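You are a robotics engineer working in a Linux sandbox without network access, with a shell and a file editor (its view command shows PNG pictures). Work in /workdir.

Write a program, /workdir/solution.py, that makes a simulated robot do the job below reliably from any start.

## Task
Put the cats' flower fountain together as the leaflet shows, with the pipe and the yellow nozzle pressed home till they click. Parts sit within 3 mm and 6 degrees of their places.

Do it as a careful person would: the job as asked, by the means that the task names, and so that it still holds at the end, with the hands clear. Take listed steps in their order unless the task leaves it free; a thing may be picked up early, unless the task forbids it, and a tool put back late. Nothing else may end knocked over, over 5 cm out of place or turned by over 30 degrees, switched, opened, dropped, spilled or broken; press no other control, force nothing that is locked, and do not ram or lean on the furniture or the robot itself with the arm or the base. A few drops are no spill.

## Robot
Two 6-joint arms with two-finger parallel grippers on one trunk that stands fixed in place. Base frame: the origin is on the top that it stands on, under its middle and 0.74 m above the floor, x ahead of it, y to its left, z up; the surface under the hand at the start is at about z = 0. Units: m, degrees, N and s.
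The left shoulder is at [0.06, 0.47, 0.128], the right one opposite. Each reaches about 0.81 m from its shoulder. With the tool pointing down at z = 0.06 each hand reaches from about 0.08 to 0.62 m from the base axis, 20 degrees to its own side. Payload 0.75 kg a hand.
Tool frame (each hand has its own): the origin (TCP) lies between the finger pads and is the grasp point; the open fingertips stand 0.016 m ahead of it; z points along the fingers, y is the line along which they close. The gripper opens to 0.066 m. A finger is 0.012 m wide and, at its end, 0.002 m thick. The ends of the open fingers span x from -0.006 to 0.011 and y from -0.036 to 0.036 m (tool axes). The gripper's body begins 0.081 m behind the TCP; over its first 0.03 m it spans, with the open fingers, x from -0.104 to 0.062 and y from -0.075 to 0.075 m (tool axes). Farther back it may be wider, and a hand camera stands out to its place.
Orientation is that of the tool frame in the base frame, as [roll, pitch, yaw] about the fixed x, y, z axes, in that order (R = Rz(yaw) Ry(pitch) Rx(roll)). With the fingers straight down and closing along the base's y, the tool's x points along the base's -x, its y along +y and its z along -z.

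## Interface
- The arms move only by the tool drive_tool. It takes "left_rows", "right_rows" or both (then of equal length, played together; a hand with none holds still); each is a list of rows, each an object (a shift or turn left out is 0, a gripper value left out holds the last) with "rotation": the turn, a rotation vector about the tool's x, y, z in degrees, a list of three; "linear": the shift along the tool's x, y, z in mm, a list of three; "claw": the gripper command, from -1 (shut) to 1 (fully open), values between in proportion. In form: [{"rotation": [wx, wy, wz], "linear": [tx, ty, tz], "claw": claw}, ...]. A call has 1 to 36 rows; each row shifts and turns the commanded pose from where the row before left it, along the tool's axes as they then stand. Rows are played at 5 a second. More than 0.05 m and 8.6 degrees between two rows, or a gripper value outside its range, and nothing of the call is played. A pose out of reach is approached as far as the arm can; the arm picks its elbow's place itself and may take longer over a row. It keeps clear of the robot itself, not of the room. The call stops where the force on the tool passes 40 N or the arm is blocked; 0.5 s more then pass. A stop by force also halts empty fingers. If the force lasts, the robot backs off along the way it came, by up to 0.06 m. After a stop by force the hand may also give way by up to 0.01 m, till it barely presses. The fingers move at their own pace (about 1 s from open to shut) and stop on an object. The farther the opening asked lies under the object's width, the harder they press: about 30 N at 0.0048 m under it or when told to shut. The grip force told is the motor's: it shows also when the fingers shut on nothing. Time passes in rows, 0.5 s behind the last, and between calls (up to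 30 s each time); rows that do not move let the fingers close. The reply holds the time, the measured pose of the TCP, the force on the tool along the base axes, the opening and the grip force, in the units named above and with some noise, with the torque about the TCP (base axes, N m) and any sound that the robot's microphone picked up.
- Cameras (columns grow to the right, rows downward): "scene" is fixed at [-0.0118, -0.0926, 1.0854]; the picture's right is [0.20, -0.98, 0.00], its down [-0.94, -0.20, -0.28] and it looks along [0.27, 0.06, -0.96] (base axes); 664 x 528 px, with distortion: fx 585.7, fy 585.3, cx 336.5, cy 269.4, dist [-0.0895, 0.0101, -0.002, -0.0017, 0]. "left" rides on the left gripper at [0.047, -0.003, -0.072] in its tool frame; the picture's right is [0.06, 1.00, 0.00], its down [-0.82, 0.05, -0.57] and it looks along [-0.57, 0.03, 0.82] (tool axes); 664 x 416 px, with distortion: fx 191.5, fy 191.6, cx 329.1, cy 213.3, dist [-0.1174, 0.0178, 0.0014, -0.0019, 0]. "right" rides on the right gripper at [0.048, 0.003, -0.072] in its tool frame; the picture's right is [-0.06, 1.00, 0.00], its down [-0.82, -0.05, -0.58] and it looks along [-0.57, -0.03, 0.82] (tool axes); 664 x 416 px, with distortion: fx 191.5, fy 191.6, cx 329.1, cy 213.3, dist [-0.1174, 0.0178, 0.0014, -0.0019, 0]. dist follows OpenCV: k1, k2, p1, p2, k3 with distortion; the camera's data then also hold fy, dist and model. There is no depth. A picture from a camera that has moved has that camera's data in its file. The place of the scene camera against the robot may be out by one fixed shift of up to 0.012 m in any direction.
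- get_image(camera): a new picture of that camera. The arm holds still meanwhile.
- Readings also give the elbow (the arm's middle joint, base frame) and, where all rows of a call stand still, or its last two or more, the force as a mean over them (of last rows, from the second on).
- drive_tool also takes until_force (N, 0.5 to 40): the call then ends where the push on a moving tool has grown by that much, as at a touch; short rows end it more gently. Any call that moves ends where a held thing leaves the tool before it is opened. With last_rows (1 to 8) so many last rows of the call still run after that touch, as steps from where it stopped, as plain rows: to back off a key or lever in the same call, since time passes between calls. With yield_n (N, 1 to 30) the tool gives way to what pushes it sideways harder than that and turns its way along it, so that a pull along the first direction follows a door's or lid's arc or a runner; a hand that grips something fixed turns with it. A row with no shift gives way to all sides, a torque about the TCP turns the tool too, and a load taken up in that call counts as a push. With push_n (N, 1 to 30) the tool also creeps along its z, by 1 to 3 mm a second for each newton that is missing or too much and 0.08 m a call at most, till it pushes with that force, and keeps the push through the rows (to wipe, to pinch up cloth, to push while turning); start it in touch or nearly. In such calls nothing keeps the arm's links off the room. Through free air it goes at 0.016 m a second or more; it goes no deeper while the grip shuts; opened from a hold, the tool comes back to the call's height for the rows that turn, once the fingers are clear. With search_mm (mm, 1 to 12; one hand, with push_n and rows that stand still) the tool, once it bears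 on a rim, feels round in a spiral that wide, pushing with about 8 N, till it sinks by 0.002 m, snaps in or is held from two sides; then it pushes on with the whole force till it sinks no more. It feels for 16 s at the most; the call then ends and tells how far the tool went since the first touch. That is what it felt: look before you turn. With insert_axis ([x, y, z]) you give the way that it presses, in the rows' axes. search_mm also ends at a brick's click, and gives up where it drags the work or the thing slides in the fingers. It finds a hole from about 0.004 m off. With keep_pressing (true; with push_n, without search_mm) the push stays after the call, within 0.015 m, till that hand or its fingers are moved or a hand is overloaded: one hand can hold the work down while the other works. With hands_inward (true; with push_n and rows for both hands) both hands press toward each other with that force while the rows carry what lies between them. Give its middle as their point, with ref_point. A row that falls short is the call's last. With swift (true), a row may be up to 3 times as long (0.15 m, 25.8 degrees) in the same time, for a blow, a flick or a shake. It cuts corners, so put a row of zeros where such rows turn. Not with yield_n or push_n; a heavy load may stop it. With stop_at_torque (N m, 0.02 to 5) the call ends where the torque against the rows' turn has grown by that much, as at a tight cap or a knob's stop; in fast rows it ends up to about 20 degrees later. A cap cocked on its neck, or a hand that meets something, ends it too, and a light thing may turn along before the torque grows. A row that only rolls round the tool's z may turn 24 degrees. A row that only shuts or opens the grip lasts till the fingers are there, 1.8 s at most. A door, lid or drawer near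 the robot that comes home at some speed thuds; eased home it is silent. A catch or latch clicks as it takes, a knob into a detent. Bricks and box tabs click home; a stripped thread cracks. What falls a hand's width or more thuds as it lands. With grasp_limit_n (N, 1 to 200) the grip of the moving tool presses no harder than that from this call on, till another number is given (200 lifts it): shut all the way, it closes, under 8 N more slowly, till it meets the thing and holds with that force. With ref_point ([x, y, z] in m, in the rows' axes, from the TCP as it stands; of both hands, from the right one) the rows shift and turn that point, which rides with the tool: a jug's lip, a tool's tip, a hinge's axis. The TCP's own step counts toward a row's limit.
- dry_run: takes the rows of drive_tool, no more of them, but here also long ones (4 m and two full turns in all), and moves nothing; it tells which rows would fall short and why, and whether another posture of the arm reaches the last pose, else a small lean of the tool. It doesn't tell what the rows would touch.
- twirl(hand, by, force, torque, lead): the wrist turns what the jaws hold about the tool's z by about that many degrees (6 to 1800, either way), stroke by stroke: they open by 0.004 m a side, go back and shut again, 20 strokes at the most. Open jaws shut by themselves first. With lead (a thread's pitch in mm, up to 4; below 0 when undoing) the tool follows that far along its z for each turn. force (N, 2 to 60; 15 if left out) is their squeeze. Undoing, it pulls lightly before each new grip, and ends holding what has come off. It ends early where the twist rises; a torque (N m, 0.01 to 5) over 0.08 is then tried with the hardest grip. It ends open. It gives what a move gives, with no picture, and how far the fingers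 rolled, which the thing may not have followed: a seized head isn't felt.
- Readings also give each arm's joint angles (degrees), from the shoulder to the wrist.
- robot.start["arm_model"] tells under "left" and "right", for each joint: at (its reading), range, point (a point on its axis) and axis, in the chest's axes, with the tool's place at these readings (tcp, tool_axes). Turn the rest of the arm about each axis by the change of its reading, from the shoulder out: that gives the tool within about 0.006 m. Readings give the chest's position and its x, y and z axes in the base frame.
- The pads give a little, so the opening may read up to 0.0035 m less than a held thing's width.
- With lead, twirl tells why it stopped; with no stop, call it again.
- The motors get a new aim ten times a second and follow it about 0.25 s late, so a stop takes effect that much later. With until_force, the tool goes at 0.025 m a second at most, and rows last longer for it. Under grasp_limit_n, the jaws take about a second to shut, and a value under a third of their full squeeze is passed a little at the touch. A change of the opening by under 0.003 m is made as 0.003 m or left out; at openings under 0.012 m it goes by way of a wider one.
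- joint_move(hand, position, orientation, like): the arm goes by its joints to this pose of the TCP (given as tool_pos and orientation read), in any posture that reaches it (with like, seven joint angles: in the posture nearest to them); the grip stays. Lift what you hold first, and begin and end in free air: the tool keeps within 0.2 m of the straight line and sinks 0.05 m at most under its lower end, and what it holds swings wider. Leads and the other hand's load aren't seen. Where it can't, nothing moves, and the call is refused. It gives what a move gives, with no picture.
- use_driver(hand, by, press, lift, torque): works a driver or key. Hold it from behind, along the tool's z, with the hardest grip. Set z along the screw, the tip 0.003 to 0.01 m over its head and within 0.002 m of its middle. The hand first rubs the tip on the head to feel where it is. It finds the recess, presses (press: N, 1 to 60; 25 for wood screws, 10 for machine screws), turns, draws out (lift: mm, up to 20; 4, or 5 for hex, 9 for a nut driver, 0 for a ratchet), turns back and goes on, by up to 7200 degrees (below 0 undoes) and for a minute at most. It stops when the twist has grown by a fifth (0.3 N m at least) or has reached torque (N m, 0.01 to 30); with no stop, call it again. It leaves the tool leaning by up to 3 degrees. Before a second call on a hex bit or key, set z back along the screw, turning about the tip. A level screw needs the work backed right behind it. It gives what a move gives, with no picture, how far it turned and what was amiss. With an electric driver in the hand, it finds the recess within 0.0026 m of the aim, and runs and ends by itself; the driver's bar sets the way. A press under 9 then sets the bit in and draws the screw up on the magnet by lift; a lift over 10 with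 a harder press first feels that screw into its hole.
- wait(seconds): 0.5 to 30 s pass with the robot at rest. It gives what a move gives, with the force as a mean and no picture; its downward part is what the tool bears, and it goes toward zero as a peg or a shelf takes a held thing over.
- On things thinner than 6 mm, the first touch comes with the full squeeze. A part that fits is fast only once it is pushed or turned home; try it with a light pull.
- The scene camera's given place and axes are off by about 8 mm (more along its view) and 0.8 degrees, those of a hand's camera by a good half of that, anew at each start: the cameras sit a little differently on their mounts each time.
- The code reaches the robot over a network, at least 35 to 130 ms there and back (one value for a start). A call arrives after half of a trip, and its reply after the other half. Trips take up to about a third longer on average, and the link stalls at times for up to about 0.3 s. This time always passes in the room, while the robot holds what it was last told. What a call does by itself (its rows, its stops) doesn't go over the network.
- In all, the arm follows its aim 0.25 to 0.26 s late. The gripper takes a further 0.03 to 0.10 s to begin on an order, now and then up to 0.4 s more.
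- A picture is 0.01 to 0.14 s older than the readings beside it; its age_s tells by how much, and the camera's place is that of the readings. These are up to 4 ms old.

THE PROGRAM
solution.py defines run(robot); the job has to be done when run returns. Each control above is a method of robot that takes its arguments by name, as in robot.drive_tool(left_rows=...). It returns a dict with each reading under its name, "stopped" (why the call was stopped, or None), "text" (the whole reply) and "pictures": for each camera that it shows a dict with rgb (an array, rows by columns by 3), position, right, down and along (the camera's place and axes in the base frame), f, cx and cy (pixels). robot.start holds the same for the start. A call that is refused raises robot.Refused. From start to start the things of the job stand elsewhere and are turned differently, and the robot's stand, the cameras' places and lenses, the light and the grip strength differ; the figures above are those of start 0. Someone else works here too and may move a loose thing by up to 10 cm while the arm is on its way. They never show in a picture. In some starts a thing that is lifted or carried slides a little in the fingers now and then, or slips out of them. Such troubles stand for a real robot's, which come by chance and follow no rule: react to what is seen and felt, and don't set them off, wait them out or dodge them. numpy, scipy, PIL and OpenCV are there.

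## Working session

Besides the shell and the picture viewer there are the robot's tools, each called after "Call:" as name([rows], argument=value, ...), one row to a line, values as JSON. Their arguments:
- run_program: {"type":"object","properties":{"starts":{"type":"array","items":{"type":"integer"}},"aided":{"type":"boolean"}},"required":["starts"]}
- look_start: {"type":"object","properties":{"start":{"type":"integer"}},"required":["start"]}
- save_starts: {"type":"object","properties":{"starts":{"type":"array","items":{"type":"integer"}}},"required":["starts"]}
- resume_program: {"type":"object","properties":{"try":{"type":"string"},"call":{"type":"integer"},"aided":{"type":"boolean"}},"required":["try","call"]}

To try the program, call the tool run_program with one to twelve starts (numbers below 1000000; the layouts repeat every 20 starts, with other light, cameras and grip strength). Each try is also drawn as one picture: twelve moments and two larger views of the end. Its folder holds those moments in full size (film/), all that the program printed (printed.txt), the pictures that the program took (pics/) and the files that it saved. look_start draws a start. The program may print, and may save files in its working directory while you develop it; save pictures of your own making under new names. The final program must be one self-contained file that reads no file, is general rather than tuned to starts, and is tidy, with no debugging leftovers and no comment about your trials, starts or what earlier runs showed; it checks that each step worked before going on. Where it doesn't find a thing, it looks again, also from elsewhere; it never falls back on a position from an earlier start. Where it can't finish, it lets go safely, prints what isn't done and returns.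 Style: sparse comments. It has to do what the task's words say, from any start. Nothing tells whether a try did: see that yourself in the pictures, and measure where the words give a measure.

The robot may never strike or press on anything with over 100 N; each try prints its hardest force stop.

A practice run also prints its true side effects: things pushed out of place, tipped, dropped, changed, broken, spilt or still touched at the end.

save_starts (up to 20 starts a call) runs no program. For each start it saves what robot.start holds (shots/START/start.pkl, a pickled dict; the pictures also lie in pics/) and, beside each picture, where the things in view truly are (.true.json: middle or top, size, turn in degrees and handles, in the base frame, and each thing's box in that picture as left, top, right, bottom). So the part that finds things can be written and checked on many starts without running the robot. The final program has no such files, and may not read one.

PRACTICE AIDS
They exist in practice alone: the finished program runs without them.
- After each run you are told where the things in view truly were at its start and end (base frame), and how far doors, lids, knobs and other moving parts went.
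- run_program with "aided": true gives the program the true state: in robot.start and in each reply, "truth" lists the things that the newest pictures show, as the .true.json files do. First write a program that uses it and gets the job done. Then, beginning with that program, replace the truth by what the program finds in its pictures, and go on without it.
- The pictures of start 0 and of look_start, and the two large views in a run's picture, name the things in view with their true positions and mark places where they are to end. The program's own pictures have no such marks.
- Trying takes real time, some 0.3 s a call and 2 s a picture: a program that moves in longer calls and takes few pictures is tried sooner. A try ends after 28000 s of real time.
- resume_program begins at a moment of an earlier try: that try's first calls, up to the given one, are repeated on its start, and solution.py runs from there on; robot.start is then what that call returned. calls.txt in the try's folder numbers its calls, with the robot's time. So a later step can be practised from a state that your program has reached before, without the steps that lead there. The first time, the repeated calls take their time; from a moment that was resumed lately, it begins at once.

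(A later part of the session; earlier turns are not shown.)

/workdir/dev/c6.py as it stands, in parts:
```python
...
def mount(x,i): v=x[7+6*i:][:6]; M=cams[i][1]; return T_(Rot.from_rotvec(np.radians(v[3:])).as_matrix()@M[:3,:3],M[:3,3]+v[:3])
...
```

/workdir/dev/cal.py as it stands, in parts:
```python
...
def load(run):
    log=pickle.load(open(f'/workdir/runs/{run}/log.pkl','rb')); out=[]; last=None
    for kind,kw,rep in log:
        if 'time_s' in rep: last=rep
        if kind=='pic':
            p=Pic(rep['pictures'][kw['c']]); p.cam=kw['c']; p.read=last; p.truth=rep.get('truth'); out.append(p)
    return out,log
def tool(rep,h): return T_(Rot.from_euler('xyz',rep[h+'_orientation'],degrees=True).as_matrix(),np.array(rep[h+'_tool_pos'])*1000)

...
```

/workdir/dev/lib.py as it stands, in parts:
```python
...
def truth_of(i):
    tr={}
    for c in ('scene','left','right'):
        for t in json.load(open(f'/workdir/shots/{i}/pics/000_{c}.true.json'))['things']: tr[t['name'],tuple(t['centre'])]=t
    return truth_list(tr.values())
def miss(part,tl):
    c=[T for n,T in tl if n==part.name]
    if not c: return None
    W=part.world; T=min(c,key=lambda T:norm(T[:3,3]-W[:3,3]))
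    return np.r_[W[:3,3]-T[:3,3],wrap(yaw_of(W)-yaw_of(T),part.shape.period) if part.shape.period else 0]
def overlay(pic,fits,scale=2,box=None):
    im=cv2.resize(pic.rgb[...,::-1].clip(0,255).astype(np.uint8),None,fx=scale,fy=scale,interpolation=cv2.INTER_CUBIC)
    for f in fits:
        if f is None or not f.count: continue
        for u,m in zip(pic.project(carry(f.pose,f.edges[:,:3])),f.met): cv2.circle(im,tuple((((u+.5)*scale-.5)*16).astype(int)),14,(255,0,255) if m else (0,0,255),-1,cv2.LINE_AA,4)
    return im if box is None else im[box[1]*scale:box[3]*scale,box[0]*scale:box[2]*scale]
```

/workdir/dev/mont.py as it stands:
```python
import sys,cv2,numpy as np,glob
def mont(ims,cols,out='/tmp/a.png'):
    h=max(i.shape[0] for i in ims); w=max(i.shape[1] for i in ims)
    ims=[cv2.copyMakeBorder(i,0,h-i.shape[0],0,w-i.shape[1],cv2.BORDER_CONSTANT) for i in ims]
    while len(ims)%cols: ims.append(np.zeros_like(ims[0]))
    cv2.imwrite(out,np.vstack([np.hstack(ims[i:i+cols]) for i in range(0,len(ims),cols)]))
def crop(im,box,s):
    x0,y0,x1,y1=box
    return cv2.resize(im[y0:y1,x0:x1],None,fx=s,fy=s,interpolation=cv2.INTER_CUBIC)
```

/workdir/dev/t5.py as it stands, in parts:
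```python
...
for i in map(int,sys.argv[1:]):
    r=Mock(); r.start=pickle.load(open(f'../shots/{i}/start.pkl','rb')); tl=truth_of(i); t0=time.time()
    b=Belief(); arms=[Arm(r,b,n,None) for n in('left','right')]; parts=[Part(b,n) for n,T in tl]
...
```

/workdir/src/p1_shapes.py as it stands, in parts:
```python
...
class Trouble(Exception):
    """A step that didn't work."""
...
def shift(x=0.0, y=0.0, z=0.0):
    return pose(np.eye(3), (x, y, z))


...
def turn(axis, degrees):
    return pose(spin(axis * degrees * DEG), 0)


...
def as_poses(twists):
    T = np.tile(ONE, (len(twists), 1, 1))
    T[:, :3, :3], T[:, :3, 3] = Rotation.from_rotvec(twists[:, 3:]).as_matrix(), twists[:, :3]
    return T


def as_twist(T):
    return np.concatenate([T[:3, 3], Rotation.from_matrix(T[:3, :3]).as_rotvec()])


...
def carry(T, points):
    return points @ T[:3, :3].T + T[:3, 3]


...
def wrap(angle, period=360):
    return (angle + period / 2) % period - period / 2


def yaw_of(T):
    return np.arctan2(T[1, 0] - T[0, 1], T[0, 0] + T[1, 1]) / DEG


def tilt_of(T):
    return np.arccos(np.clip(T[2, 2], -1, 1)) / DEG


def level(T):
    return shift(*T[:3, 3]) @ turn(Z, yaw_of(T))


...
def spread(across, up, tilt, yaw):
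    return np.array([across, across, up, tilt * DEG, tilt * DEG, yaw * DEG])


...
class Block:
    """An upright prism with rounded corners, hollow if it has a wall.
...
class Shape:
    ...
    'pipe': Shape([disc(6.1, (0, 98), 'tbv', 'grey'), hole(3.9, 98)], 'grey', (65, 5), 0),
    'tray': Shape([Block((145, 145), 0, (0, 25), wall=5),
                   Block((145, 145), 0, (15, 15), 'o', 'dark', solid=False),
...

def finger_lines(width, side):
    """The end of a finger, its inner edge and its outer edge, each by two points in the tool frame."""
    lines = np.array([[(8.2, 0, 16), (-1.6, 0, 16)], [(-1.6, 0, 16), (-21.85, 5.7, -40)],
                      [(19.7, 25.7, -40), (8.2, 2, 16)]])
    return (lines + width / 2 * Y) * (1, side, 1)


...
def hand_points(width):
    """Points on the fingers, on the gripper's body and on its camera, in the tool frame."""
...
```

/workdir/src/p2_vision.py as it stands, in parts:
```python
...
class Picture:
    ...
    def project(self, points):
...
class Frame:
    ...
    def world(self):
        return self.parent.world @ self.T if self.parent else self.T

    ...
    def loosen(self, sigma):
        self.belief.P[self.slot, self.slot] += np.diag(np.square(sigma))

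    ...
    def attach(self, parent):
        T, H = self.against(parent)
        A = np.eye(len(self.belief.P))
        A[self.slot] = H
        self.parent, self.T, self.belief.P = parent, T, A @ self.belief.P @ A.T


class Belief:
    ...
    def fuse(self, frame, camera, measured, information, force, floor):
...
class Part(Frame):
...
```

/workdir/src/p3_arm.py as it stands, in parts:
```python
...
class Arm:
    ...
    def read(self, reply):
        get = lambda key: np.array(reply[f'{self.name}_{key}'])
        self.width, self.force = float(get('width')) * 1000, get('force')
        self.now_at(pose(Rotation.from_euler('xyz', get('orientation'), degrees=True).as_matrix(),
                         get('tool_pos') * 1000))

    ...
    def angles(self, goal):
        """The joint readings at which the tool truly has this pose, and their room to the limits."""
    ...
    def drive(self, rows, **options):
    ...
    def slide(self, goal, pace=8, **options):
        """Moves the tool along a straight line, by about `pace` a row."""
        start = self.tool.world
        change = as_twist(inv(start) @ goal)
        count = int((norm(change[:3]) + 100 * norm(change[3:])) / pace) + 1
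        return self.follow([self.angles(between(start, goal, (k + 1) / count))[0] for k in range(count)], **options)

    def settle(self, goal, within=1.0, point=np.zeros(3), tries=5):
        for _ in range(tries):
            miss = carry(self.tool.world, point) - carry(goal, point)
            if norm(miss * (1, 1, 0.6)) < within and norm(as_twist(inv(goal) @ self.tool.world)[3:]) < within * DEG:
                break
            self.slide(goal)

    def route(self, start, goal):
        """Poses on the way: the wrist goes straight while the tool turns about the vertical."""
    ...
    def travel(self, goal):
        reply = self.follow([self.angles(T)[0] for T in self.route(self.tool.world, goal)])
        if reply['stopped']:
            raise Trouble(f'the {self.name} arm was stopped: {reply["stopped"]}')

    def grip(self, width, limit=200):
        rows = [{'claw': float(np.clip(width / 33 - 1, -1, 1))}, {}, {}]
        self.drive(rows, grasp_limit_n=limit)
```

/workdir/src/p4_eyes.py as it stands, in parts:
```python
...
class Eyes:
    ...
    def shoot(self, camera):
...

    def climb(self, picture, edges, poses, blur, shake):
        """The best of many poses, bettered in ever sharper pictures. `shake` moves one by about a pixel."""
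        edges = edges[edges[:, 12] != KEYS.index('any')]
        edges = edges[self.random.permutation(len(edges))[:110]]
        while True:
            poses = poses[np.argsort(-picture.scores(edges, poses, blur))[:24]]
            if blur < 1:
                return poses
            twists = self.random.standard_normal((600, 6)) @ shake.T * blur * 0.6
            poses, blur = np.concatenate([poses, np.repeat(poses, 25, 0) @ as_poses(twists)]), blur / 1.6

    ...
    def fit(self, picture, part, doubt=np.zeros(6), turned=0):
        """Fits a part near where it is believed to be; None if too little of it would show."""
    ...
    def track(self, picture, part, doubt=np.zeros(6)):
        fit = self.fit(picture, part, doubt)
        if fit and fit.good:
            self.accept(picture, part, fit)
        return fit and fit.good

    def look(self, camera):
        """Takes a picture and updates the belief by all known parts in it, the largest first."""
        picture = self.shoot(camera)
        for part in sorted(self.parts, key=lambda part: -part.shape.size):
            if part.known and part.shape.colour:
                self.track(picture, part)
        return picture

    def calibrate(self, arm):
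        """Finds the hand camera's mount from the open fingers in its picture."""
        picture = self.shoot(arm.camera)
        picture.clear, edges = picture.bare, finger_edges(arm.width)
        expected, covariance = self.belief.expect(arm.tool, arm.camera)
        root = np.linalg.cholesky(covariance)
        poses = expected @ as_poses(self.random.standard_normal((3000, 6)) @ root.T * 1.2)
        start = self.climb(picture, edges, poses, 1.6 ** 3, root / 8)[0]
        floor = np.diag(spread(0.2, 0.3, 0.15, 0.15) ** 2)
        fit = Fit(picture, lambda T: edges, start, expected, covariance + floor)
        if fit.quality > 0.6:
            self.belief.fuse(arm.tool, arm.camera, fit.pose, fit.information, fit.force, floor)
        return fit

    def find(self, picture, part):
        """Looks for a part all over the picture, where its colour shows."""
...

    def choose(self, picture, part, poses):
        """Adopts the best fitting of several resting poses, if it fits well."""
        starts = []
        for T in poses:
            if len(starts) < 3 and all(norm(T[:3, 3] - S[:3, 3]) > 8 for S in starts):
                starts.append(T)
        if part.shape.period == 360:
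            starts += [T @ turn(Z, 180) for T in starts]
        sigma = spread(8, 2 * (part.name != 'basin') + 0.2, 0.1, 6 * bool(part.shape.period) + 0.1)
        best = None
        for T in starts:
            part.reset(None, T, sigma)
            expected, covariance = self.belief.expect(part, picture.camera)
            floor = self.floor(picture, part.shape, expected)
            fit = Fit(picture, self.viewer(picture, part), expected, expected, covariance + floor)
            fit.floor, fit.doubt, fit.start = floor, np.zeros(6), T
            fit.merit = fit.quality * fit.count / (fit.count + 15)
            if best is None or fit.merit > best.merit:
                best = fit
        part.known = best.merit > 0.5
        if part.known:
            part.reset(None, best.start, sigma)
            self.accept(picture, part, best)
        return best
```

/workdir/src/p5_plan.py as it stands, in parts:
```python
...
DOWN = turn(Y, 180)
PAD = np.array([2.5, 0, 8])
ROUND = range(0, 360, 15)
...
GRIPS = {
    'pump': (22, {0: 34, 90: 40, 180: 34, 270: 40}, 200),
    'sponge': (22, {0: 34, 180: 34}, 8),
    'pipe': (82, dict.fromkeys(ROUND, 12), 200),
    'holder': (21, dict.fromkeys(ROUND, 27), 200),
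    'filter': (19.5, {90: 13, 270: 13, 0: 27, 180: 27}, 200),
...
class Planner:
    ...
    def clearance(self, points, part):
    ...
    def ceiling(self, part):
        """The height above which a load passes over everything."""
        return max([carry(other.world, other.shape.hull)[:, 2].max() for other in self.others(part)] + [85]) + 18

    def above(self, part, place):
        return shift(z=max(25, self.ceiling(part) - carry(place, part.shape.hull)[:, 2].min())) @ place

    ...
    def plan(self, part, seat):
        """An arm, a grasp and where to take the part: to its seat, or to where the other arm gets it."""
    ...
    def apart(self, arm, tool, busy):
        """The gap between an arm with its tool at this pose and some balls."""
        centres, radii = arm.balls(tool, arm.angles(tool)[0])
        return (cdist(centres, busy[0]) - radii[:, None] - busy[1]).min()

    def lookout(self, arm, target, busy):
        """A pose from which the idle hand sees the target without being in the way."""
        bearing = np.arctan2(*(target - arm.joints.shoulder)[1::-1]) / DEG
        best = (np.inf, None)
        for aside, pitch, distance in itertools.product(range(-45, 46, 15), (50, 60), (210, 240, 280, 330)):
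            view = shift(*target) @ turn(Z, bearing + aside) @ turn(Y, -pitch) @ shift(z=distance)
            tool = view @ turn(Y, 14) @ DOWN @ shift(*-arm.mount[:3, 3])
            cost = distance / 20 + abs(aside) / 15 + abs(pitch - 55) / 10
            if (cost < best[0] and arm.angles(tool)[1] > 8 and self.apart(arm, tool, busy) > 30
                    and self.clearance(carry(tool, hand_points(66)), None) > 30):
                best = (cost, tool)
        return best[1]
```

View /tmp/a.png

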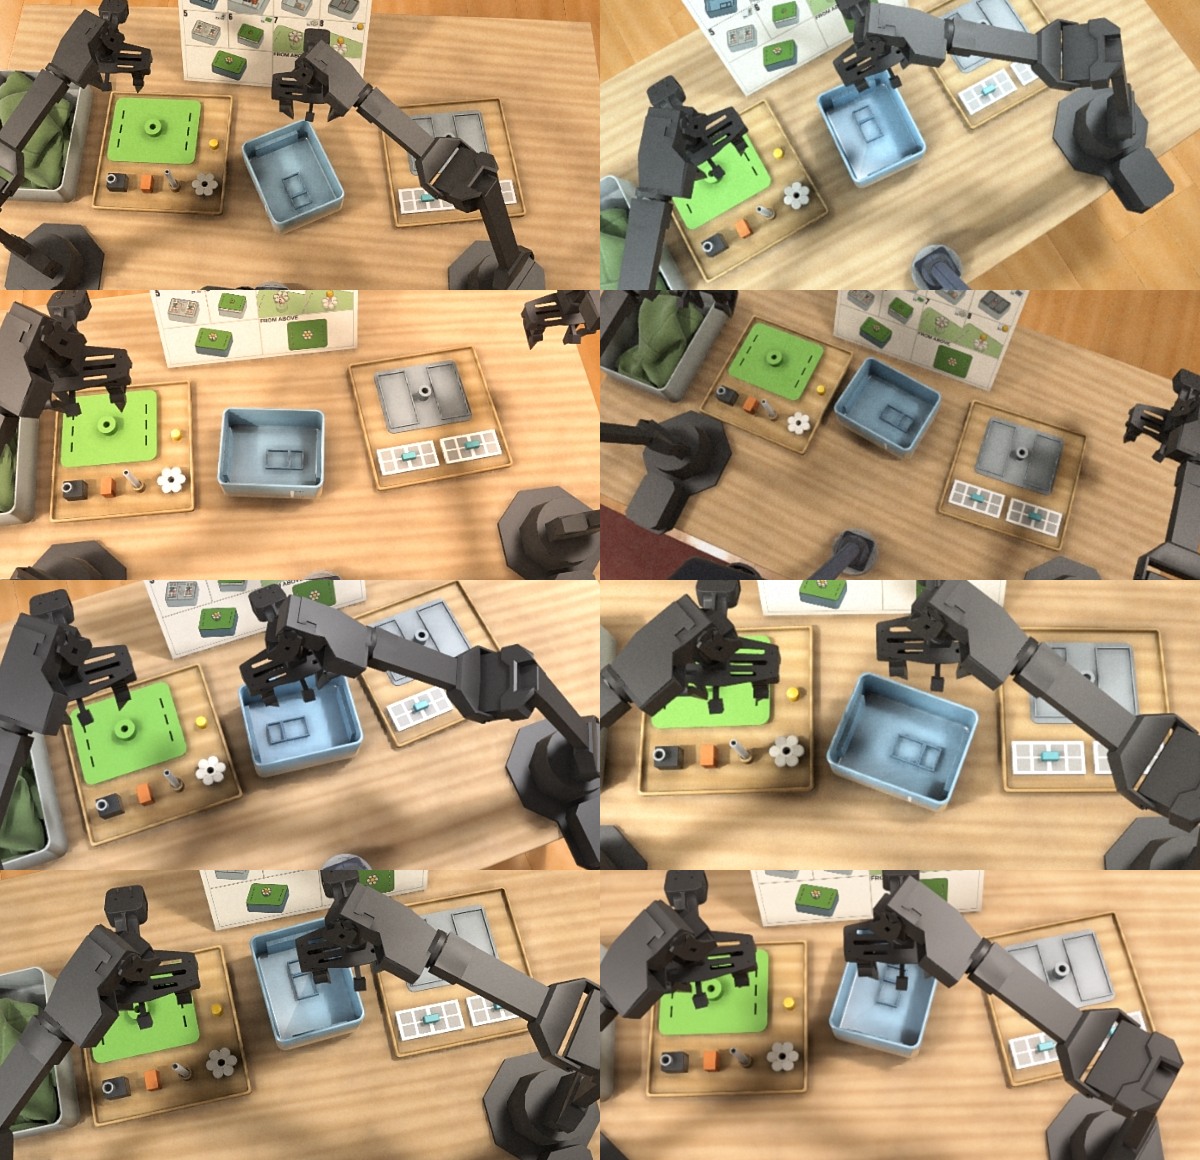

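```bash
cd /workdir; python3 - <<'E'
import re
p='src/p4_eyes.py'; s=open(p).read()
old=s[s.index('    def look(self, camera):'):s.index('    def calibrate')]
new='''    def look(self, camera, *wanted):
        """Takes a picture and updates the belief by all known parts in it, the largest first."""
        picture = self.shoot(camera)
        parts = sorted((part for part in self.parts if part.known and part.shape.colour), key=lambda p: -p.shape.size)
        missed = [part for part in parts if self.track(picture, part) is False]
        if camera.arm and len(missed) > max(1, len(picture.seen)):
            slot = camera.arm.tool.slot
            before = self.belief.P[slot, slot].copy()
            camera.arm.tool.loosen(spread(3, 3, 1, 1))
            if not [part for part in missed if self.track(picture, part)]:
                self.belief.P[slot, slot] = before
        for part in missed:
            if part in wanted and part not in picture.seen:
                self.track(picture, part, spread(3, 2, 3, 4))
        picture.missed = [part for part in missed if part not in picture.seen]
        return picture

'''
s=s.replace(old,new)
s=s.replace("return fit and fit.good","return fit and bool(fit.good)")
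s=s.replace('''    def choose(self, picture, part, poses):''','''    def find_tray(self, picture, tray, part):
        """Looks for the rim of the tray that a part lies on."""
        camera = picture.camera.world
        twists = self.random.uniform(-1, 1, (8000, 6)) * spread(70, 0, 0, 3)
        poses = level(shift(z=-part.world[2, 3]) @ part.world) @ as_poses(twists)
        shake = np.diag([1, 1, 0, 0, 0, 1 / 200]) * camera[2, 3] / picture.focal[0]
        return self.choose(picture, tray, camera @ self.climb(picture, tray.shape.edges, inv(camera) @ poses, 2.56, shake))

    def choose(self, picture, part, poses):''')
s=s.replace("2 * (part.name != 'basin') + 0.2","2 * (part.name not in ('basin', 'tray')) + 0.2")
open(p,'w').write(s)
E
cat > dev/t6.py <<'E'
from lib import *
class Mock:
    def __init__(s,st): s.start=st
    def get_image(s,camera): return s.start
ims=[]
for i in map(int,sys.argv[1:]):
    r=Mock(pickle.load(open(f'../shots/{i}/start.pkl','rb'))); tl=truth_of(i); t0=time.time()
    b=Belief(); arms=[Arm(r,b,n,None) for n in('left','right')]
    parts=[Part(b,n) for n in 'basin cover holder tray tray'.split()]
    e=Eyes(r,b,arms,parts); p=e.look(e.scene); s=''
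    for pt in parts[:3]: e.find(p,pt)
    fs=[]
    for t,pt in zip(parts[3:],parts[1:3]):
        if pt.known:
            f=e.find_tray(p,t,pt); fs.append(f); m=miss(t,tl); mm=miss(pt,tl); s+=' | %.2f/%d %s'%(f.merit,f.count,m-mm if m is not None and mm is not None else None)
    print(i,s); ims.append(overlay(p,fs,1))
mont(ims[:6],3)
E
cd dev; export OMP_NUM_THREADS=1; python3 t6.py $(seq 0 19)
```

```text
0  | 0.65/111 [ -3.24 -11.93  -0.17   0.00] | 0.73/78 [-6.82  5.85 -0.35 -0.37]
1  | 0.69/112 [-4.56 -5.10 -0.47  0.08]
2  | 0.73/98 [-8.52 -5.71  0.22 -0.27]
3 
4  | 0.72/90 [ -6.70 -10.01  -1.05   1.01] | 0.84/95 [-6.06 -5.53 -0.56 -0.11]
5 
6  | 0.52/87 [-2.60 -9.96 -0.88 -1.78] | 0.73/114 [-5.67  7.75  0.35 -0.02]
7 
8  | 0.85/89 [-7.07 -5.30  0.38  0.27]
9  | 0.64/71 [-7.49  9.09  0.25  0.83]
10  | 0.84/118 [-4.96  4.21  0.10 -0.19] | 0.72/75 [-7.65  9.75  0.17 -0.23]
11  | 0.65/53 [-26.40 -11.20  -0.20 -89.97]
12  | 0.65/74 [-5.44  7.53 -0.02 -0.34]
13  | 0.61/94 [-6.38 -4.18 -1.25 -0.29] | 0.73/98 [-8.12 10.16 -0.12  0.23]
14  | 0.60/101 [-7.83 -8.64  1.74  0.12]
15  | 0.68/65 [-6.86 10.07  1.27 -0.45]
16  | 0.65/138 [-3.93 -4.22 -0.33 -0.13] | 0.43/55 [-9.19  8.35  0.06  0.69]
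17  | 0.85/102 [-7.24 -8.47  0.51 -0.17]
18  | 0.60/77 [-6.99  9.53  0.74 -0.43]
19  | 0.68/133 [-3.60 -5.38 -1.09 -0.01] | 0.65/60 [-9.62  8.30  0.07 -0.17]
```

```bash
cd /workdir/dev; python3 - <<'E'
from mont import *
a=cv2.imread('../shots/17/pics/000_scene.png'); b=cv2.imread('../shots/10/pics/000_scene.png'); c=cv2.imread('../shots/6/pics/000_scene.png')
import glob
f=sorted(glob.glob('../runs/007_start1/pics/*left.png'))
mont([crop(b,(110,140,310,300),3),crop(c,(370,150,570,320),3),cv2.imread(f[0]),cv2.imread(f[3])],2)
E
```

```text
(no output)
```

View /tmp/a.png

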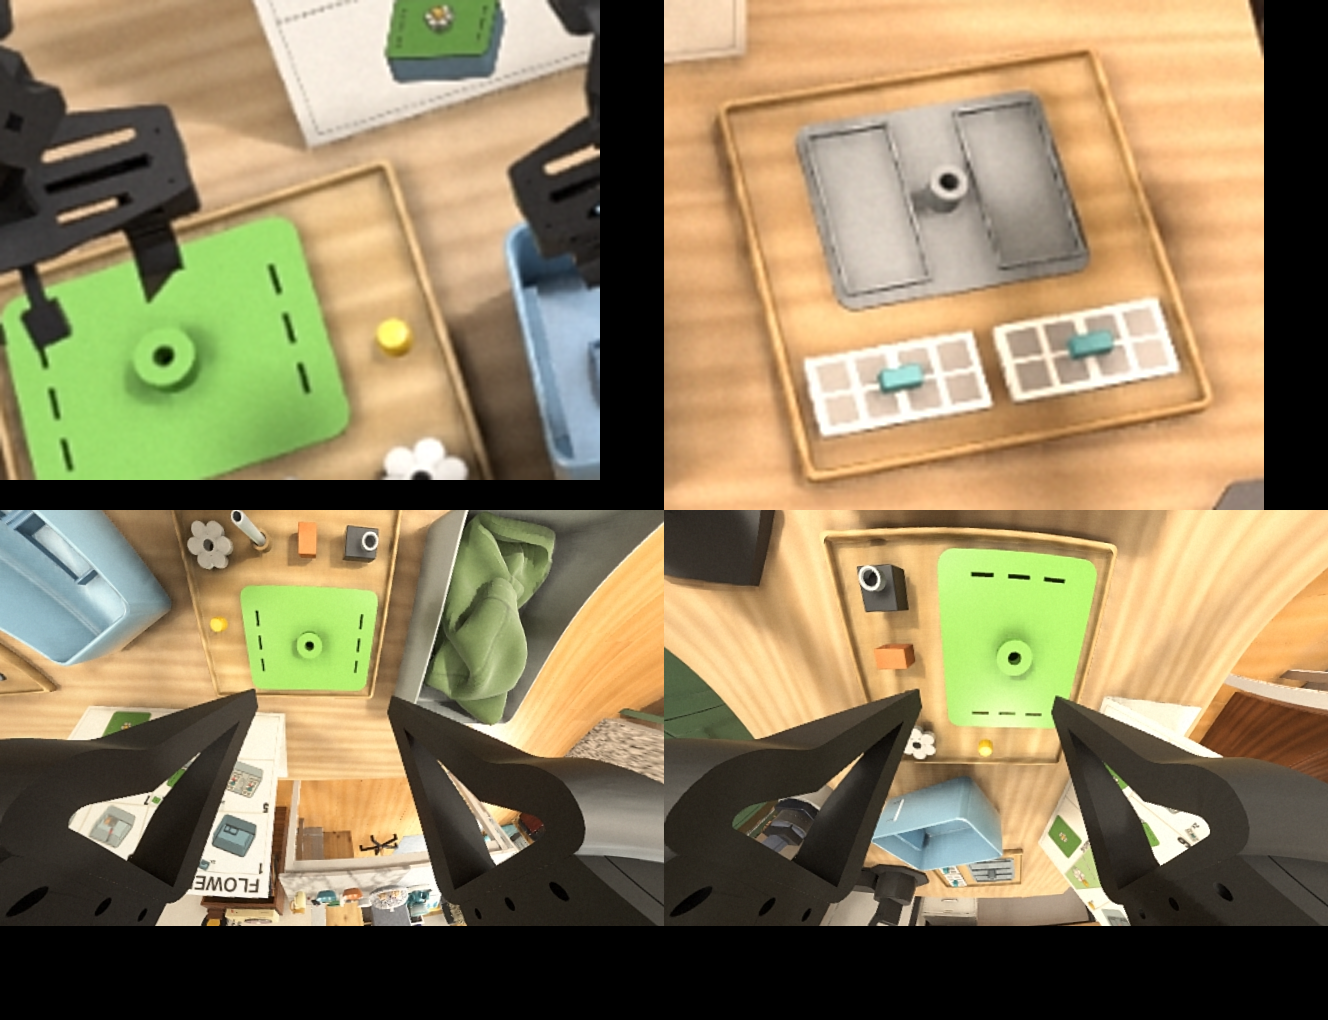

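```bash
cd /workdir; python3 - <<'E'
p='src/p1_shapes.py'; s=open(p).read()
old=s[s.index("    'tray': Shape("):s.index("}\n\n\ndef finger_lines")]
new='''    'tray': Shape([Block((145, 145), 0, (0, 25), 'b', 'dark', wall=5),
                   *[Block((half, half), 0, (z, z), edges, key, solid=False)
                     for half, z, edges, key in ((141, 18, 'f', 'dark'), (141, 5, 'f', 'light'), (145, 18, 'n', 'light'))]],
                  None, (0, 0), 90, 10),
'''
s=s.replace(old,new); open(p,'w').write(s)
E
cd dev; export OMP_NUM_THREADS=1; python3 t6.py $(seq 0 19)
```

```text
0  | 0.66/116 [ 0.26 -1.28  0.34  0.17] | 0.28/43 [-3.94  3.31 -0.15 -0.59]
1  | 0.66/116 [-0.25 -0.26 -0.53  0.12]
2  | 0.75/96 [-6.04 -3.46 -0.48 -0.00]
3 
4  | 0.41/94 [59.78 70.91 -0.58  2.03] | 0.81/94 [ 3.00  2.09  0.50 -0.03]
5 
6  | 0.66/116 [-0.61 -0.24 -0.69  0.08] | 0.60/116 [-1.09  2.52 -0.53  0.12]
7 
8  | 0.83/86 [-1.16 -0.19  0.05  0.31]
9  | 0.43/82 [-3.36  3.00 -0.18  0.61]
10  | 0.52/116 [-0.58 -8.35 -0.23  0.05] | 0.39/54 [-3.53  4.58 -0.14  0.13]
11  | 0.54/91 [-16.72 -16.40   0.04 -89.70]
12  | 0.61/74 [-2.63  2.55 -0.42 -0.18]
13  | 0.58/58 [ -0.15 -11.25  -2.15   0.05] | 0.23/111 [-2.22  4.95  0.10  0.54]
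14  | 0.52/99 [-2.94 -1.61 -0.22 -0.17]
15  | 0.43/74 [-2.70 -0.32 -0.34  2.10]
16  | 0.63/58 [-1.17 -4.74 -0.58  0.00] | 0.37/83 [-11.84   3.67   0.09  -1.06]
17  | 0.87/99 [-4.03 -1.82 -0.09 -0.18]
18  | 0.33/52 [-2.32  4.77 -0.03 -0.44]
19  | 0.63/116 [ 0.05 -0.69 -1.25  0.02] | 0.50/95 [-5.67  2.44  0.04  0.33]
```

```bash
cd /workdir; python3 - <<'E'
p='src/p4_eyes.py'; s=open(p).read()
old=s[s.index("    def find_tray("):s.index("    def choose(")]
new='''    def find_tray(self, picture, tray, part):
        """Looks for the rim of the tray that a part lies on."""
        camera = picture.camera.world
        twists = self.random.uniform(-1, 1, (12000, 6)) * spread(65, 0, 0, 2)
        poses = inv(camera) @ level(shift(z=-part.world[2, 3]) @ part.world) @ as_poses(twists)
        shake = np.diag([1, 1, 0, 0, 0, 1 / 200]) * camera[2, 3] / picture.focal[0]
        tray.T, tray.known = camera @ self.climb(picture, tray.shape.edges, poses, 1.6, shake, 400)[0], True

'''
s=s.replace(old,new)
s=s.replace("def climb(self, picture, edges, poses, blur, shake):","def climb(self, picture, edges, poses, blur, shake, most=110):").replace("[:110]]","[:most]]")
s=s.replace("2 * (part.name not in ('basin', 'tray')) + 0.2","2 * (part.name != 'basin') + 0.2")
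open(p,'w').write(s)
p='dev/t6.py'; s=open(p).read()
s=s.replace("f=e.find_tray(p,t,pt); fs.append(f);","e.find_tray(p,t,pt);").replace("' | %.2f/%d %s'%(f.merit,f.count,","' | %s'%(")
open(p,'w').write(s)
E
cd dev; export OMP_NUM_THREADS=1; time python3 t6.py $(seq 0 19)
```

```text
0  | [-0.52 -4.06  0.25 -0.03] | [-2.60  2.62 -0.13 -0.35]
1  | [-1.07 -3.05 -0.52 -0.08]
2  | [-4.03 -3.48 -0.45 -0.02]
3 
4  | [ 0.79 -2.61 -0.58  1.29] | [-1.12 -1.10  0.49  0.64]
5 
6  | [-1.41 -3.23 -0.74  0.13] | [-2.40  3.55 -0.58 -0.29]
7 
8  | [ 0.13  0.22 -0.01  0.53]
9  | [-3.56  3.36 -0.18  0.94]
10  | [-1.71  9.31 -0.15 -0.04] | [-3.76  5.04 -0.19 -0.35]
11  | [-18.42 -14.43   0.00 -89.87]
12  | [-2.83  3.69 -0.42 -0.43]
13  | [-2.34 -9.81 -2.09  0.52] | [-2.91  4.25  0.08  0.09]
14  | [-3.78 -3.12 -0.19 -0.13]
15  | [-5.17  2.59 -0.34  0.08]
16  | [-2.06 -2.83 -0.59 -0.29] | [-4.89  1.83  0.08  0.25]
17  | [-3.29 -1.92 -0.08 -0.12]
18  | [-3.27  4.76 -0.03  0.02]
19  | [-0.79 -3.61 -1.34 -0.06] | [-5.17  2.57  0.06  0.17]
real	0m51.945s
user	0m41.207s
sys	0m10.645s
```

```bash
cd /workdir; python3 - <<'E'
p='src/p5_plan.py'; s=open(p).read()
old=s[s.index("    def lookout("):]
new='''    def lookout(self, arm, target, busy, slant=55):
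        """A pose from which a hand sees the target at about this slant without being in the way."""
        bearing = np.arctan2(*(target - arm.joints.shoulder)[1::-1]) / DEG
        best = (np.inf, None)
        for aside, pitch, distance in itertools.product(range(-45, 46, 15), (-8, 0, 8, 16), (210, 240, 280, 330)):
            view = shift(*target) @ turn(Z, bearing + aside) @ turn(Y, -slant - pitch) @ shift(z=distance)
            tool = view @ turn(Y, 14) @ DOWN @ shift(*-arm.mount[:3, 3])
            cost = distance / 20 + abs(aside) / 15 + abs(pitch) / 6
            if (cost < best[0] and tool[2, 3] > self.ceiling(None) + 20 and arm.angles(tool)[1] > 8
                    and self.apart(arm, tool, busy) > 30 and self.clearance(carry(tool, hand_points(66)), None) > 30):
                best = (cost, tool)
        return best[1]
'''
s=s.replace(old,new)
open(p,'w').write(s)
E
cat > src/p6_task.py <<'E'


# ---------------------------------------------------------------- the job

# A part's place in the basin, and how far above it the part meets what guides it.
SEATS = {
    'pump': ((8, 0, 3), 10),
    'sponge': ((47, 0, 3), 10),
    'pipe': ((0, 0, 33), 11),
    'holder': ((0, 0, 55), 76),
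    'filter': ((56.5, 0, 3.9), 5),
    'cover': ((0, 0, 78), 53),
    'flower': ((0, 0, 106), 25),
    'nozzle': ((0, 0, 124), 7),
}
THREADED = ('holder', 'cover', 'flower', 'nozzle')
CLICKING = ('pipe', 'nozzle')


class Job:
    def __init__(self, robot):
        self.robot, self.belief = robot, Belief()
        self.arms = [Arm(robot, self.belief, name, self.on_reply) for name in ('left', 'right')]
        names = 'basin pump sponge pipe holder filter filter cover flower nozzle tray tray'.split()
        self.parts = [Part(self.belief, name) for name in names]
        self.basin, _, _, self.pipe, self.holder, _, _, self.cover = self.parts[:8]
        self.eyes = Eyes(robot, self.belief, self.arms, self.parts)
        self.planner = Planner(self.arms, self.parts)
        self.done, self.clicked = [], False

    def on_reply(self, reply):
        for arm in self.arms:
            arm.read(reply)

    def other(self, arm):
        return self.arms[arm is self.arms[0]]

    # Moving and looking

    def rise(self, arm):
        lowest = carry(arm.tool.world, hand_points(arm.width))[:, 2].min()
        if arm.load:
            lowest = min(lowest, carry(arm.load.world, arm.load.shape.hull)[:, 2].min())
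        missing = self.planner.ceiling(arm.load) - lowest
        if missing > 4:
            arm.slide(shift(z=missing) @ arm.tool.world, 18)

    def go(self, arm, goal):
        if norm(as_twist(inv(goal) @ arm.tool.world)) > 10:
            self.rise(arm)
            arm.travel(goal)

    def rest(self, arm):
        self.go(arm, shift(280, 440 * arm.side, 220) @ DOWN)

    def view(self, arm, target, slant):
        self.rest(self.other(arm))
        tool = self.planner.lookout(arm, target, self.other(arm).balls(), slant)
        if tool is not None:
            self.go(arm, tool)
            return self.eyes.look(arm.camera)

    def search(self, parts):
        """Looks for parts with the hands' cameras from ever more places, and with the scene camera."""
        for part in parts:
            part.known = False
        for arm in self.arms:
            self.rest(arm)
        picture = self.eyes.look(self.eyes.scene)
        for part in parts:
            if part.shape.size > 50:
                self.eyes.find(picture, part)
        for x, y in ((290, 300), (290, -300), (290, 430), (290, 170), (290, -170), (290, -430), (290, 40), (290, -40),
                     *itertools.product((400, 190), (430, 280, 130, -130, -280, -430))):
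            if all(part.known for part in parts):
                return
            picture = self.view(self.arms[y < 0], np.array([x, y, 0]), 8)
            for part in parts:
                if picture and not part.known:
                    self.eyes.find(picture, part)
        missing = [part.name for part in parts if not part.known]
        if missing:
            raise Trouble('not found: ' + ', '.join(missing))

    def survey(self):
        for arm in self.arms:
            self.eyes.calibrate(arm)
        self.search([self.basin, self.cover, self.holder])
        picture = self.eyes.look(self.eyes.scene)
        for tray, part in zip(self.parts[-2:], (self.cover, self.holder)):
            self.eyes.find_tray(picture, tray, part)
        self.search([part for part in self.parts if not part.known])
        for arm in self.arms:
            self.view(arm, self.basin.world[:3, 3], 15)

    # Taking

    def fetch(self, part, arm, grasp):
        """Takes a part and lifts it; False if it isn't where the grasp was planned."""
        planned = part.world
        self.rest(self.other(arm))
        self.go(arm, self.planner.above(part, planned) @ grasp.T)
        arm.grip(grasp.opening)
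        for height in (45, 10, 0):
            picture = self.eyes.look(arm.camera, part)
            if part in picture.missed:
                self.rise(arm)
                self.search([part])
                return False
            arm.slide(shift(z=height) @ part.world @ grasp.T, 12)
        self.eyes.look(arm.camera, part)
        arm.settle(part.world @ grasp.T, 1.2, PAD)
        self.eyes.look(arm.camera, part)
        arm.grip(0, grasp.squeeze)
        if not 0.6 * grasp.width < arm.width < grasp.width + 5:
            raise Trouble(f'the grip on the {part.name} failed')
        self.hold(arm, part, grasp)
        arm.slide(shift(z=25) @ arm.tool.world, 5)
        self.eyes.look(arm.camera, part)
        self.rise(arm)
        return True

    def hold(self, arm, part, grasp):
        """Closing has centred the part between the fingers and set it square to them."""
        arm.load = part
        part.attach(arm.tool)
        part.loosen(spread(0.7, 0.5, 1.5, 1.5))
        closing, pad = grasp.T[:3, 1], carry(grasp.T, PAD)
        ways = [np.append(closing, np.cross(pad, closing)) / 0.2, np.append((0, 0, 0), np.cross(Z, closing)) / (0.5 * DEG)]
        if len(GRIPS[part.name][1]) < len(ROUND):
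            ways.append(np.append((0, 0, 0), Z) / (0.7 * DEG))
        self.belief.fuse(part, arm.tool, inv(grasp.T), np.transpose(ways) @ ways, np.zeros(6), np.zeros((6, 6)))

    # Putting

    def seat(self, part):
        place = SEATS[part.name][0]
        if part.name == 'filter':
            return self.holder.world @ turn(Z, 180 * (self.done[-1].name == 'filter')) @ shift(*place)
        return self.basin.world @ shift(*place)

    def goal(self, part, turned, height):
        """Where the part has to be when it is this far above its seat."""
        T = shift(z=height) @ level(self.seat(part)) @ turn(Z, turned)
        if part.name in THREADED:
            T[:2, 3] = carry(self.pipe.world, Z * (T[2, 3] - self.pipe.world[2, 3]).clip(0, 98))[:2]
        elif part.name == 'pipe':
            T[:2, 3] = carry(self.parts[1].world, np.array([-8, 0, 41]))[:2]
        return T

    def align(self, arm, part, goal, within):
        arm.settle(goal @ inv(part.T), within, part.T[:3, 3])

    def put(self, part, arm, grasp, turned):
        helper, mouth = self.other(arm), SEATS[part.name][1]
        cameras = [arm.camera]
        high = self.planner.above(part, self.goal(part, turned, 0))
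        if part.name in THREADED + CLICKING:
            poses = [T @ inv(part.T) for T in (high, self.goal(part, turned, 0))] + arm.route(arm.tool.world, high @ inv(part.T))
            balls = [arm.balls(T, arm.angles(T)[0]) for T in poses[::1]]
            busy = [np.concatenate(some) for some in zip(*balls)]
            post = self.planner.lookout(helper, self.goal(part, turned, mouth)[:3, 3], busy)
            if post is not None:
                self.go(helper, post)
                self.eyes.look(helper.camera, self.basin)
                cameras.append(helper.camera)
        self.go(arm, high @ inv(part.T))
        for height in (mouth + 14, mouth + 5):
            for camera in cameras:
                self.eyes.look(camera, self.basin, part)
            arm.slide(self.goal(part, turned, height) @ inv(part.T), 8)
        for _ in range(2):
            for camera in cameras:
                self.eyes.look(camera, self.basin, part)
            self.align(arm, part, self.goal(part, turned, mouth + 3), 0.6)
        self.insert(part, arm, turned, cameras)
        self.release(part, arm, grasp, self.basin)

    def insert(self, part, arm, turned, cameras):
        mouth = SEATS[part.name][1]
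        depth = lambda: part.world[2, 3] - self.seat(part)[2, 3]
        height = depth()
        while height > -6:
            height -= 2 if height > mouth - 6 or height < 8 else 4
            arm.slide(self.goal(part, turned, height) @ inv(part.T), 2, touching=True)
            if depth() - height > 3:
                break
        for camera in cameras:
            self.eyes.look(camera, part)
        if depth() > mouth - 3 or part.name in CLICKING:
            down = inv(arm.tool.world)[:3, :3] @ -Z
            arm.drive([{}] * 5, push_n=22 if part.name in CLICKING else 8, search_mm=4, insert_axis=down.tolist())
            for camera in cameras:
                self.eyes.look(camera, part)

    def release(self, part, arm, grasp, parent):
        part.attach(parent)
        part.loosen(spread(0.7, 1, 1, 1.5))
        arm.load = None
        arm.grip(grasp.opening)
        self.eyes.look(arm.camera, part)
        arm.slide(shift(z=30) @ arm.tool.world, 6)
        self.eyes.look(arm.camera, part)
        self.rise(arm)
        self.eyes.look(arm.camera, part)

    def hand_over(self, part, arm, grasp, place):
        self.go(arm, self.planner.above(part, place) @ inv(part.T))
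        self.eyes.look(arm.camera, part)
        arm.slide(shift(z=8) @ place @ inv(part.T), 12)
        arm.slide(shift(z=-2) @ place @ inv(part.T), 2, touching=True)
        self.release(part, arm, grasp, None)

    def install(self, part):
        for _ in range(5):
            seat = self.seat(part)
            arm, grasp, place = self.planner.plan(part, seat)
            if not self.fetch(part, arm, grasp):
                continue
            if place[2, 3] < 1:
                self.hand_over(part, arm, grasp, place)
                continue
            self.put(part, arm, grasp, yaw_of(place) - yaw_of(seat))
            self.done.append(part)
            return
        raise Trouble(f'the {part.name} is not in its place')

    def work(self):
        self.survey()
        for part in self.parts[1:-2]:
            self.install(part)
        for arm in self.arms:
            self.rest(arm)


def run(robot):
    Job(robot).work()
E
cat > dev/wrap.py <<'E'


# ================================================================ DEV WRAPPER
import pickle, io, time, base64, traceback, zlib
np.set_printoptions(precision=1, suppress=True, linewidth=250, floatmode='fixed', sign=' ')
NAMES={'fountain basin':'basin','fountain pump':'pump','intake sponge':'sponge','filter holder':'holder','carbon filter':'filter','fountain cover':'cover','fountain flower':'flower','riser pipe':'pipe','yellow nozzle':'nozzle','flower fountain tray':'tray'}
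class D: pass
D.log=[]; D.n=0; D.truth={}; D.t=0; D.out=None; D.npic=0; D.job=None; D.tic=time.process_time()
def say(*a):
    D.out.write(' '.join(str(x) for x in a)+'\n'); D.out.flush()
class Proxy:
    def __init__(s, r): s.r=r; s.start=r.start; s.Refused=r.Refused
    def __getattr__(s, k):
        def f(**kw):
            D.n+=1
            try: rep=getattr(s.r,k)(**kw)
            except s.Refused as e:
                say('#%d REFUSED'%D.n,k,e); raise
            D.log.append((k,kw,{a:b for a,b in rep.items() if a!='pictures'}|({'pictures':{c:{x:y for x,y in p.items() if x!='rgb'} for c,p in rep['pictures'].items()}} if 'pictures' in rep else {})))
            if 'time_s' in rep: D.t=rep['time_s']
            if k=='get_image' and rep.get('truth'): D.truth=rep['truth']
            if k!='get_image':
                h='left' if 'left_rows' in kw or kw.get('hand')=='left' else 'right'
                ex={a:b for a,b in rep.items() if a not in ('text','truth','pictures','time_s','stopped') and not a.startswith(('left','right','chest'))}
                say('#%d t%.1f'%(D.n,D.t),h[0],len(kw.get(h+'_rows',[])),{a:b for a,b in kw.items() if 'rows' not in a} or '',np.array(rep[h+'_tool_pos'])*1000,'F',np.array(rep[h+'_force']),'w%.1f'%(rep[h+'_width']*1000),rep['stopped'] or '',ex or '', ('TEXT '+rep['text'][:600]) if 'search_mm' in kw else '')
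            return rep
        return f
def true_of(part):
    th=D.truth if isinstance(D.truth,list) else D.truth.get('things',[])
    c=[t for t in th if NAMES.get(t['name'])==part.name]
    if not c: return None
    m=carry(part.world,part.shape.middle)
    return min(c,key=lambda t:norm(np.array(t['centre'])*1000-m))
def err(part):
    t=true_of(part)
    if t is None: return ''
    e=carry(part.world,part.shape.middle)-np.array(t['centre'])*1000
    return '(%.1f %.1f %.1f y%.1f t%.0f/%s)'%(*e,wrap(yaw_of(part.world)-t['yaw'],part.shape.period) if part.shape.period else 0,tilt_of(part.world),t['tilt'])
def dumps(job):
    class P(pickle.Pickler):
        def persistent_id(s,o):
            if isinstance(o,Proxy): return ('robot','')
            if isinstance(o,type) and globals().get(o.__name__) is o: return ('cls',o.__name__)
            if isinstance(o,Shape): return ('shape',[k for k,v in SHAPES.items() if v is o][0])
    b=io.BytesIO(); P(b).dump(job); return b.getvalue()
def loads(b,robot):
    class U(pickle.Unpickler):
        def persistent_load(s,i): return robot if i[0]=='robot' else globals()[i[1]] if i[0]=='cls' else SHAPES[i[1]]
    return U(io.BytesIO(b)).load()
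def brief(a):
    return a.name if hasattr(a,'name') else 'g(%d,%d)'%(a.yaw,a.lean) if isinstance(a,Grasp) else '%s/%.0f'%(a[:3,3],yaw_of(a)) if isinstance(a,np.ndarray) and a.ndim==2 else '[%s]'%','.join(map(brief,a)) if isinstance(a,(list,tuple)) else '%.1f'%a if isinstance(a,float) else str(a)
def traced(cls,name,check=False):
    if not hasattr(cls,name): return
    f=getattr(cls,name)
    def g(s,*a,**k):
        say('==',name,*map(brief,a),'call',D.n)
        if check: open('ck_%d_%s.pkl'%(D.n,name),'wb').write(dumps((s,a,D.n)))
        try: r=f(s,*a,**k)
        except Trouble as e:
            say('== TROUBLE in',name,e); raise
        if r is not None and not isinstance(r,Picture): say('==',name,'->',brief(r))
        return r
    g.__name__=name
    setattr(cls,name,g)
for n_ in 'search fetch release hand_over recover press feel nudge verify seated refind'.split(): traced(Job,n_)
for n_ in 'install put insert'.split(): traced(Job,n_,True)
traced(Planner,'plan')
_shoot,_fit,_look,_find=Eyes.shoot,Eyes.fit,Eyes.look,Eyes.find
def shoot(s,camera):
    p=_shoot(s,camera); p.all={}; p.n=D.n; return p
def fit(s,picture,part,*a,**k):
    f=_fit(s,picture,part,*a,**k)
    if f: picture.all[part]=f
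    return f
def draw(p,tag=''):
    im=cv2.resize(p.rgb[...,::-1].clip(0,255).astype(np.uint8),None,fx=2,fy=2,interpolation=cv2.INTER_CUBIC)
    for f in p.all.values():
        if f.count:
            for u,m in zip(p.project(carry(f.pose,f.edges[:,:3])),f.met): cv2.circle(im,tuple((((u+.5)*2-.5)*16).astype(int)),14,(255,0,255) if m else (0,0,255),-1,cv2.LINE_AA,4)
    cv2.imwrite('o%04d.jpg'%p.n,im if not p.camera.arm else im[:560,164:1164],[cv2.IMWRITE_JPEG_QUALITY,88])
def look(s,camera,*w,**k):
    p=_look(s,camera,*w,**k)
    say('#%d'%p.n,camera.name.upper(),*['%s%s%.2f/%d/%.1f%s'%(pt.name[:3],':' if pt in p.seen else '!',f.quality,f.count,getattr(f,'surprise',0),err(pt) if pt in w or pt.name in('basin','pipe') else '') for pt,f in p.all.items()])
    draw(p); return p
def find(s,p,part,*a,**k):
    f=_find(s,p,part,*a,**k)
    say('   find',part.name,p.camera.name,f and '%.2f/%d'%(f.merit,f.count),part.known and (brief(part.world),err(part)))
    if f: p.all[part]=f; draw(p)
    return f
Eyes.shoot,Eyes.fit,Eyes.look,Eyes.find=shoot,fit,look,find
_run=run
def run(robot):
    D.out=open('trace.txt','w'); r=Proxy(robot)
    try:
        if RESUME:
            job,a,D.n=loads(zlib.decompress(base64.b64decode(RESUME)),r); job.on_reply(robot.start) if 'time_s' in robot.start else 0; resumed(job,*a)
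        else: _run(r)
    except Exception:
        say(traceback.format_exc()); print(traceback.format_exc()[-500:])
    finally:
        pickle.dump(D.log,open('log.pkl','wb')); print('calls',D.n,'t',D.t,'cpu %.0f'%(time.process_time()-D.tic))
E
cat > dev/build.py <<'E'
# build.py [final] | [ckfile expfile]
import sys,glob,base64,zlib
s=''.join(open(f).read() for f in sorted(glob.glob('/workdir/src/p[1-9]*.py')))
a=sys.argv[1:]
if a!=['final']:
    s+=open('/workdir/dev/wrap.py').read()
    s+='RESUME=%r\n'%(base64.b64encode(zlib.compress(open(a[0],'rb').read())).decode() if a and a[0]!='-' else None)
    if len(a)>1: s+=open(a[1]).read()
open('/workdir/solution.py','w').write(s); compile(s,'s','exec')
E
python3 dev/build.py; wc solution.py
```

```text
 1370  7622 65444 solution.py
```

Call:
run_program(starts=[6], aided=true)

```text
start 6: the program ran to its end; ended at 105 s after 57 calls; force stops 0; side effects: none; picture: runs/008_start6/film.png
truly, at the start (base frame, m): fountain basin middle [0.288, 0.061, 0.043], turned -99.0 degrees; fountain pump middle [0.265, 0.463, 0.026], turned -91.0 degrees; intake sponge middle [0.263, 0.396, 0.02], turned -91.0 degrees; filter holder middle [0.396, -0.271, 0.019], turned -86.0 degrees; carbon filter middle [0.258, -0.212, 0.017], turned 4.0 degrees; carbon filter middle [0.267, -0.348, 0.017], turned 4.0 degrees; fountain cover middle [0.396, 0.396, 0.019], turned -91.0 degrees; fountain flower middle [0.265, 0.269, 0.014], turned -91.0 degrees; riser pipe middle [0.262, 0.336, 0.054], turned -91.0 degrees; yellow nozzle middle [0.365, 0.257, 0.014], turned -91.0 degrees; flower fountain tray middle [0.351, -0.274, 0.008], turned -86.0 degrees; flower fountain tray middle [0.347, 0.369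, 0.013], turned -91.0 degrees
truly, at the end (base frame, m): fountain basin middle [0.288, 0.061, 0.043], turned -99.0 degrees; fountain pump middle [0.265, 0.463, 0.026], turned -91.0 degrees; intake sponge middle [0.263, 0.396, 0.02], turned -91.0 degrees; filter holder middle [0.396, -0.271, 0.019], turned -86.0 degrees; carbon filter middle [0.258, -0.212, 0.017], turned 4.0 degrees; carbon filter middle [0.267, -0.348, 0.017], turned 4.0 degrees; fountain cover middle [0.396, 0.396, 0.019], turned -91.0 degrees; fountain flower middle [0.265, 0.269, 0.014], turned -91.0 degrees; riser pipe middle [0.262, 0.336, 0.054], turned -91.0 degrees; yellow nozzle middle [0.365, 0.257, 0.014], turned -91.0 degrees; flower fountain tray middle [0.347, 0.369, 0.013], turned -91.0 degrees; flower fountain tray middle [0.351, -0.274, 0.008], turned -86.0 degrees; green shorts middle [0.364, 0.662, 0.036], its own corners (two of the hem, then the upper outer ends) [[0.404, 0.71, 0.005], [0.294, 0.691, 0.005], [0.277, 0.713, 0.03], [0.407, 0.753, 0.009]], the middle of its top edge [0.279, 0.67, 0.049], 19% lying open; clothes basket middle [0.355, 0.66, 0.043], turned -90.0 degrees
).work()
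    ~~~~~~~~~~~~~~~^^
  File "solution.py", line 1260, in work
    self.survey()
    ~~~~~~~~~~~^^
  File "solution.py", line 1123, in survey
    self.search([part for part in self.parts if not part.known])
    ~~~~~~~~~~~^^^^^^^^^^^^^^^^^^^^^^^^^^^^^^^^^^^^^^^^^^^^^^^^^
  File "solution.py", line 1326, in g
    try: r=f(s,*a,**k)
           ~^^^^^^^^^^
  File "solution.py", line 1114, in search
    raise Trouble('not found: ' + ', '.join(missing))
<run_path>.Trouble: not found: nozzle

calls 57 t 105.0 cpu 20
```

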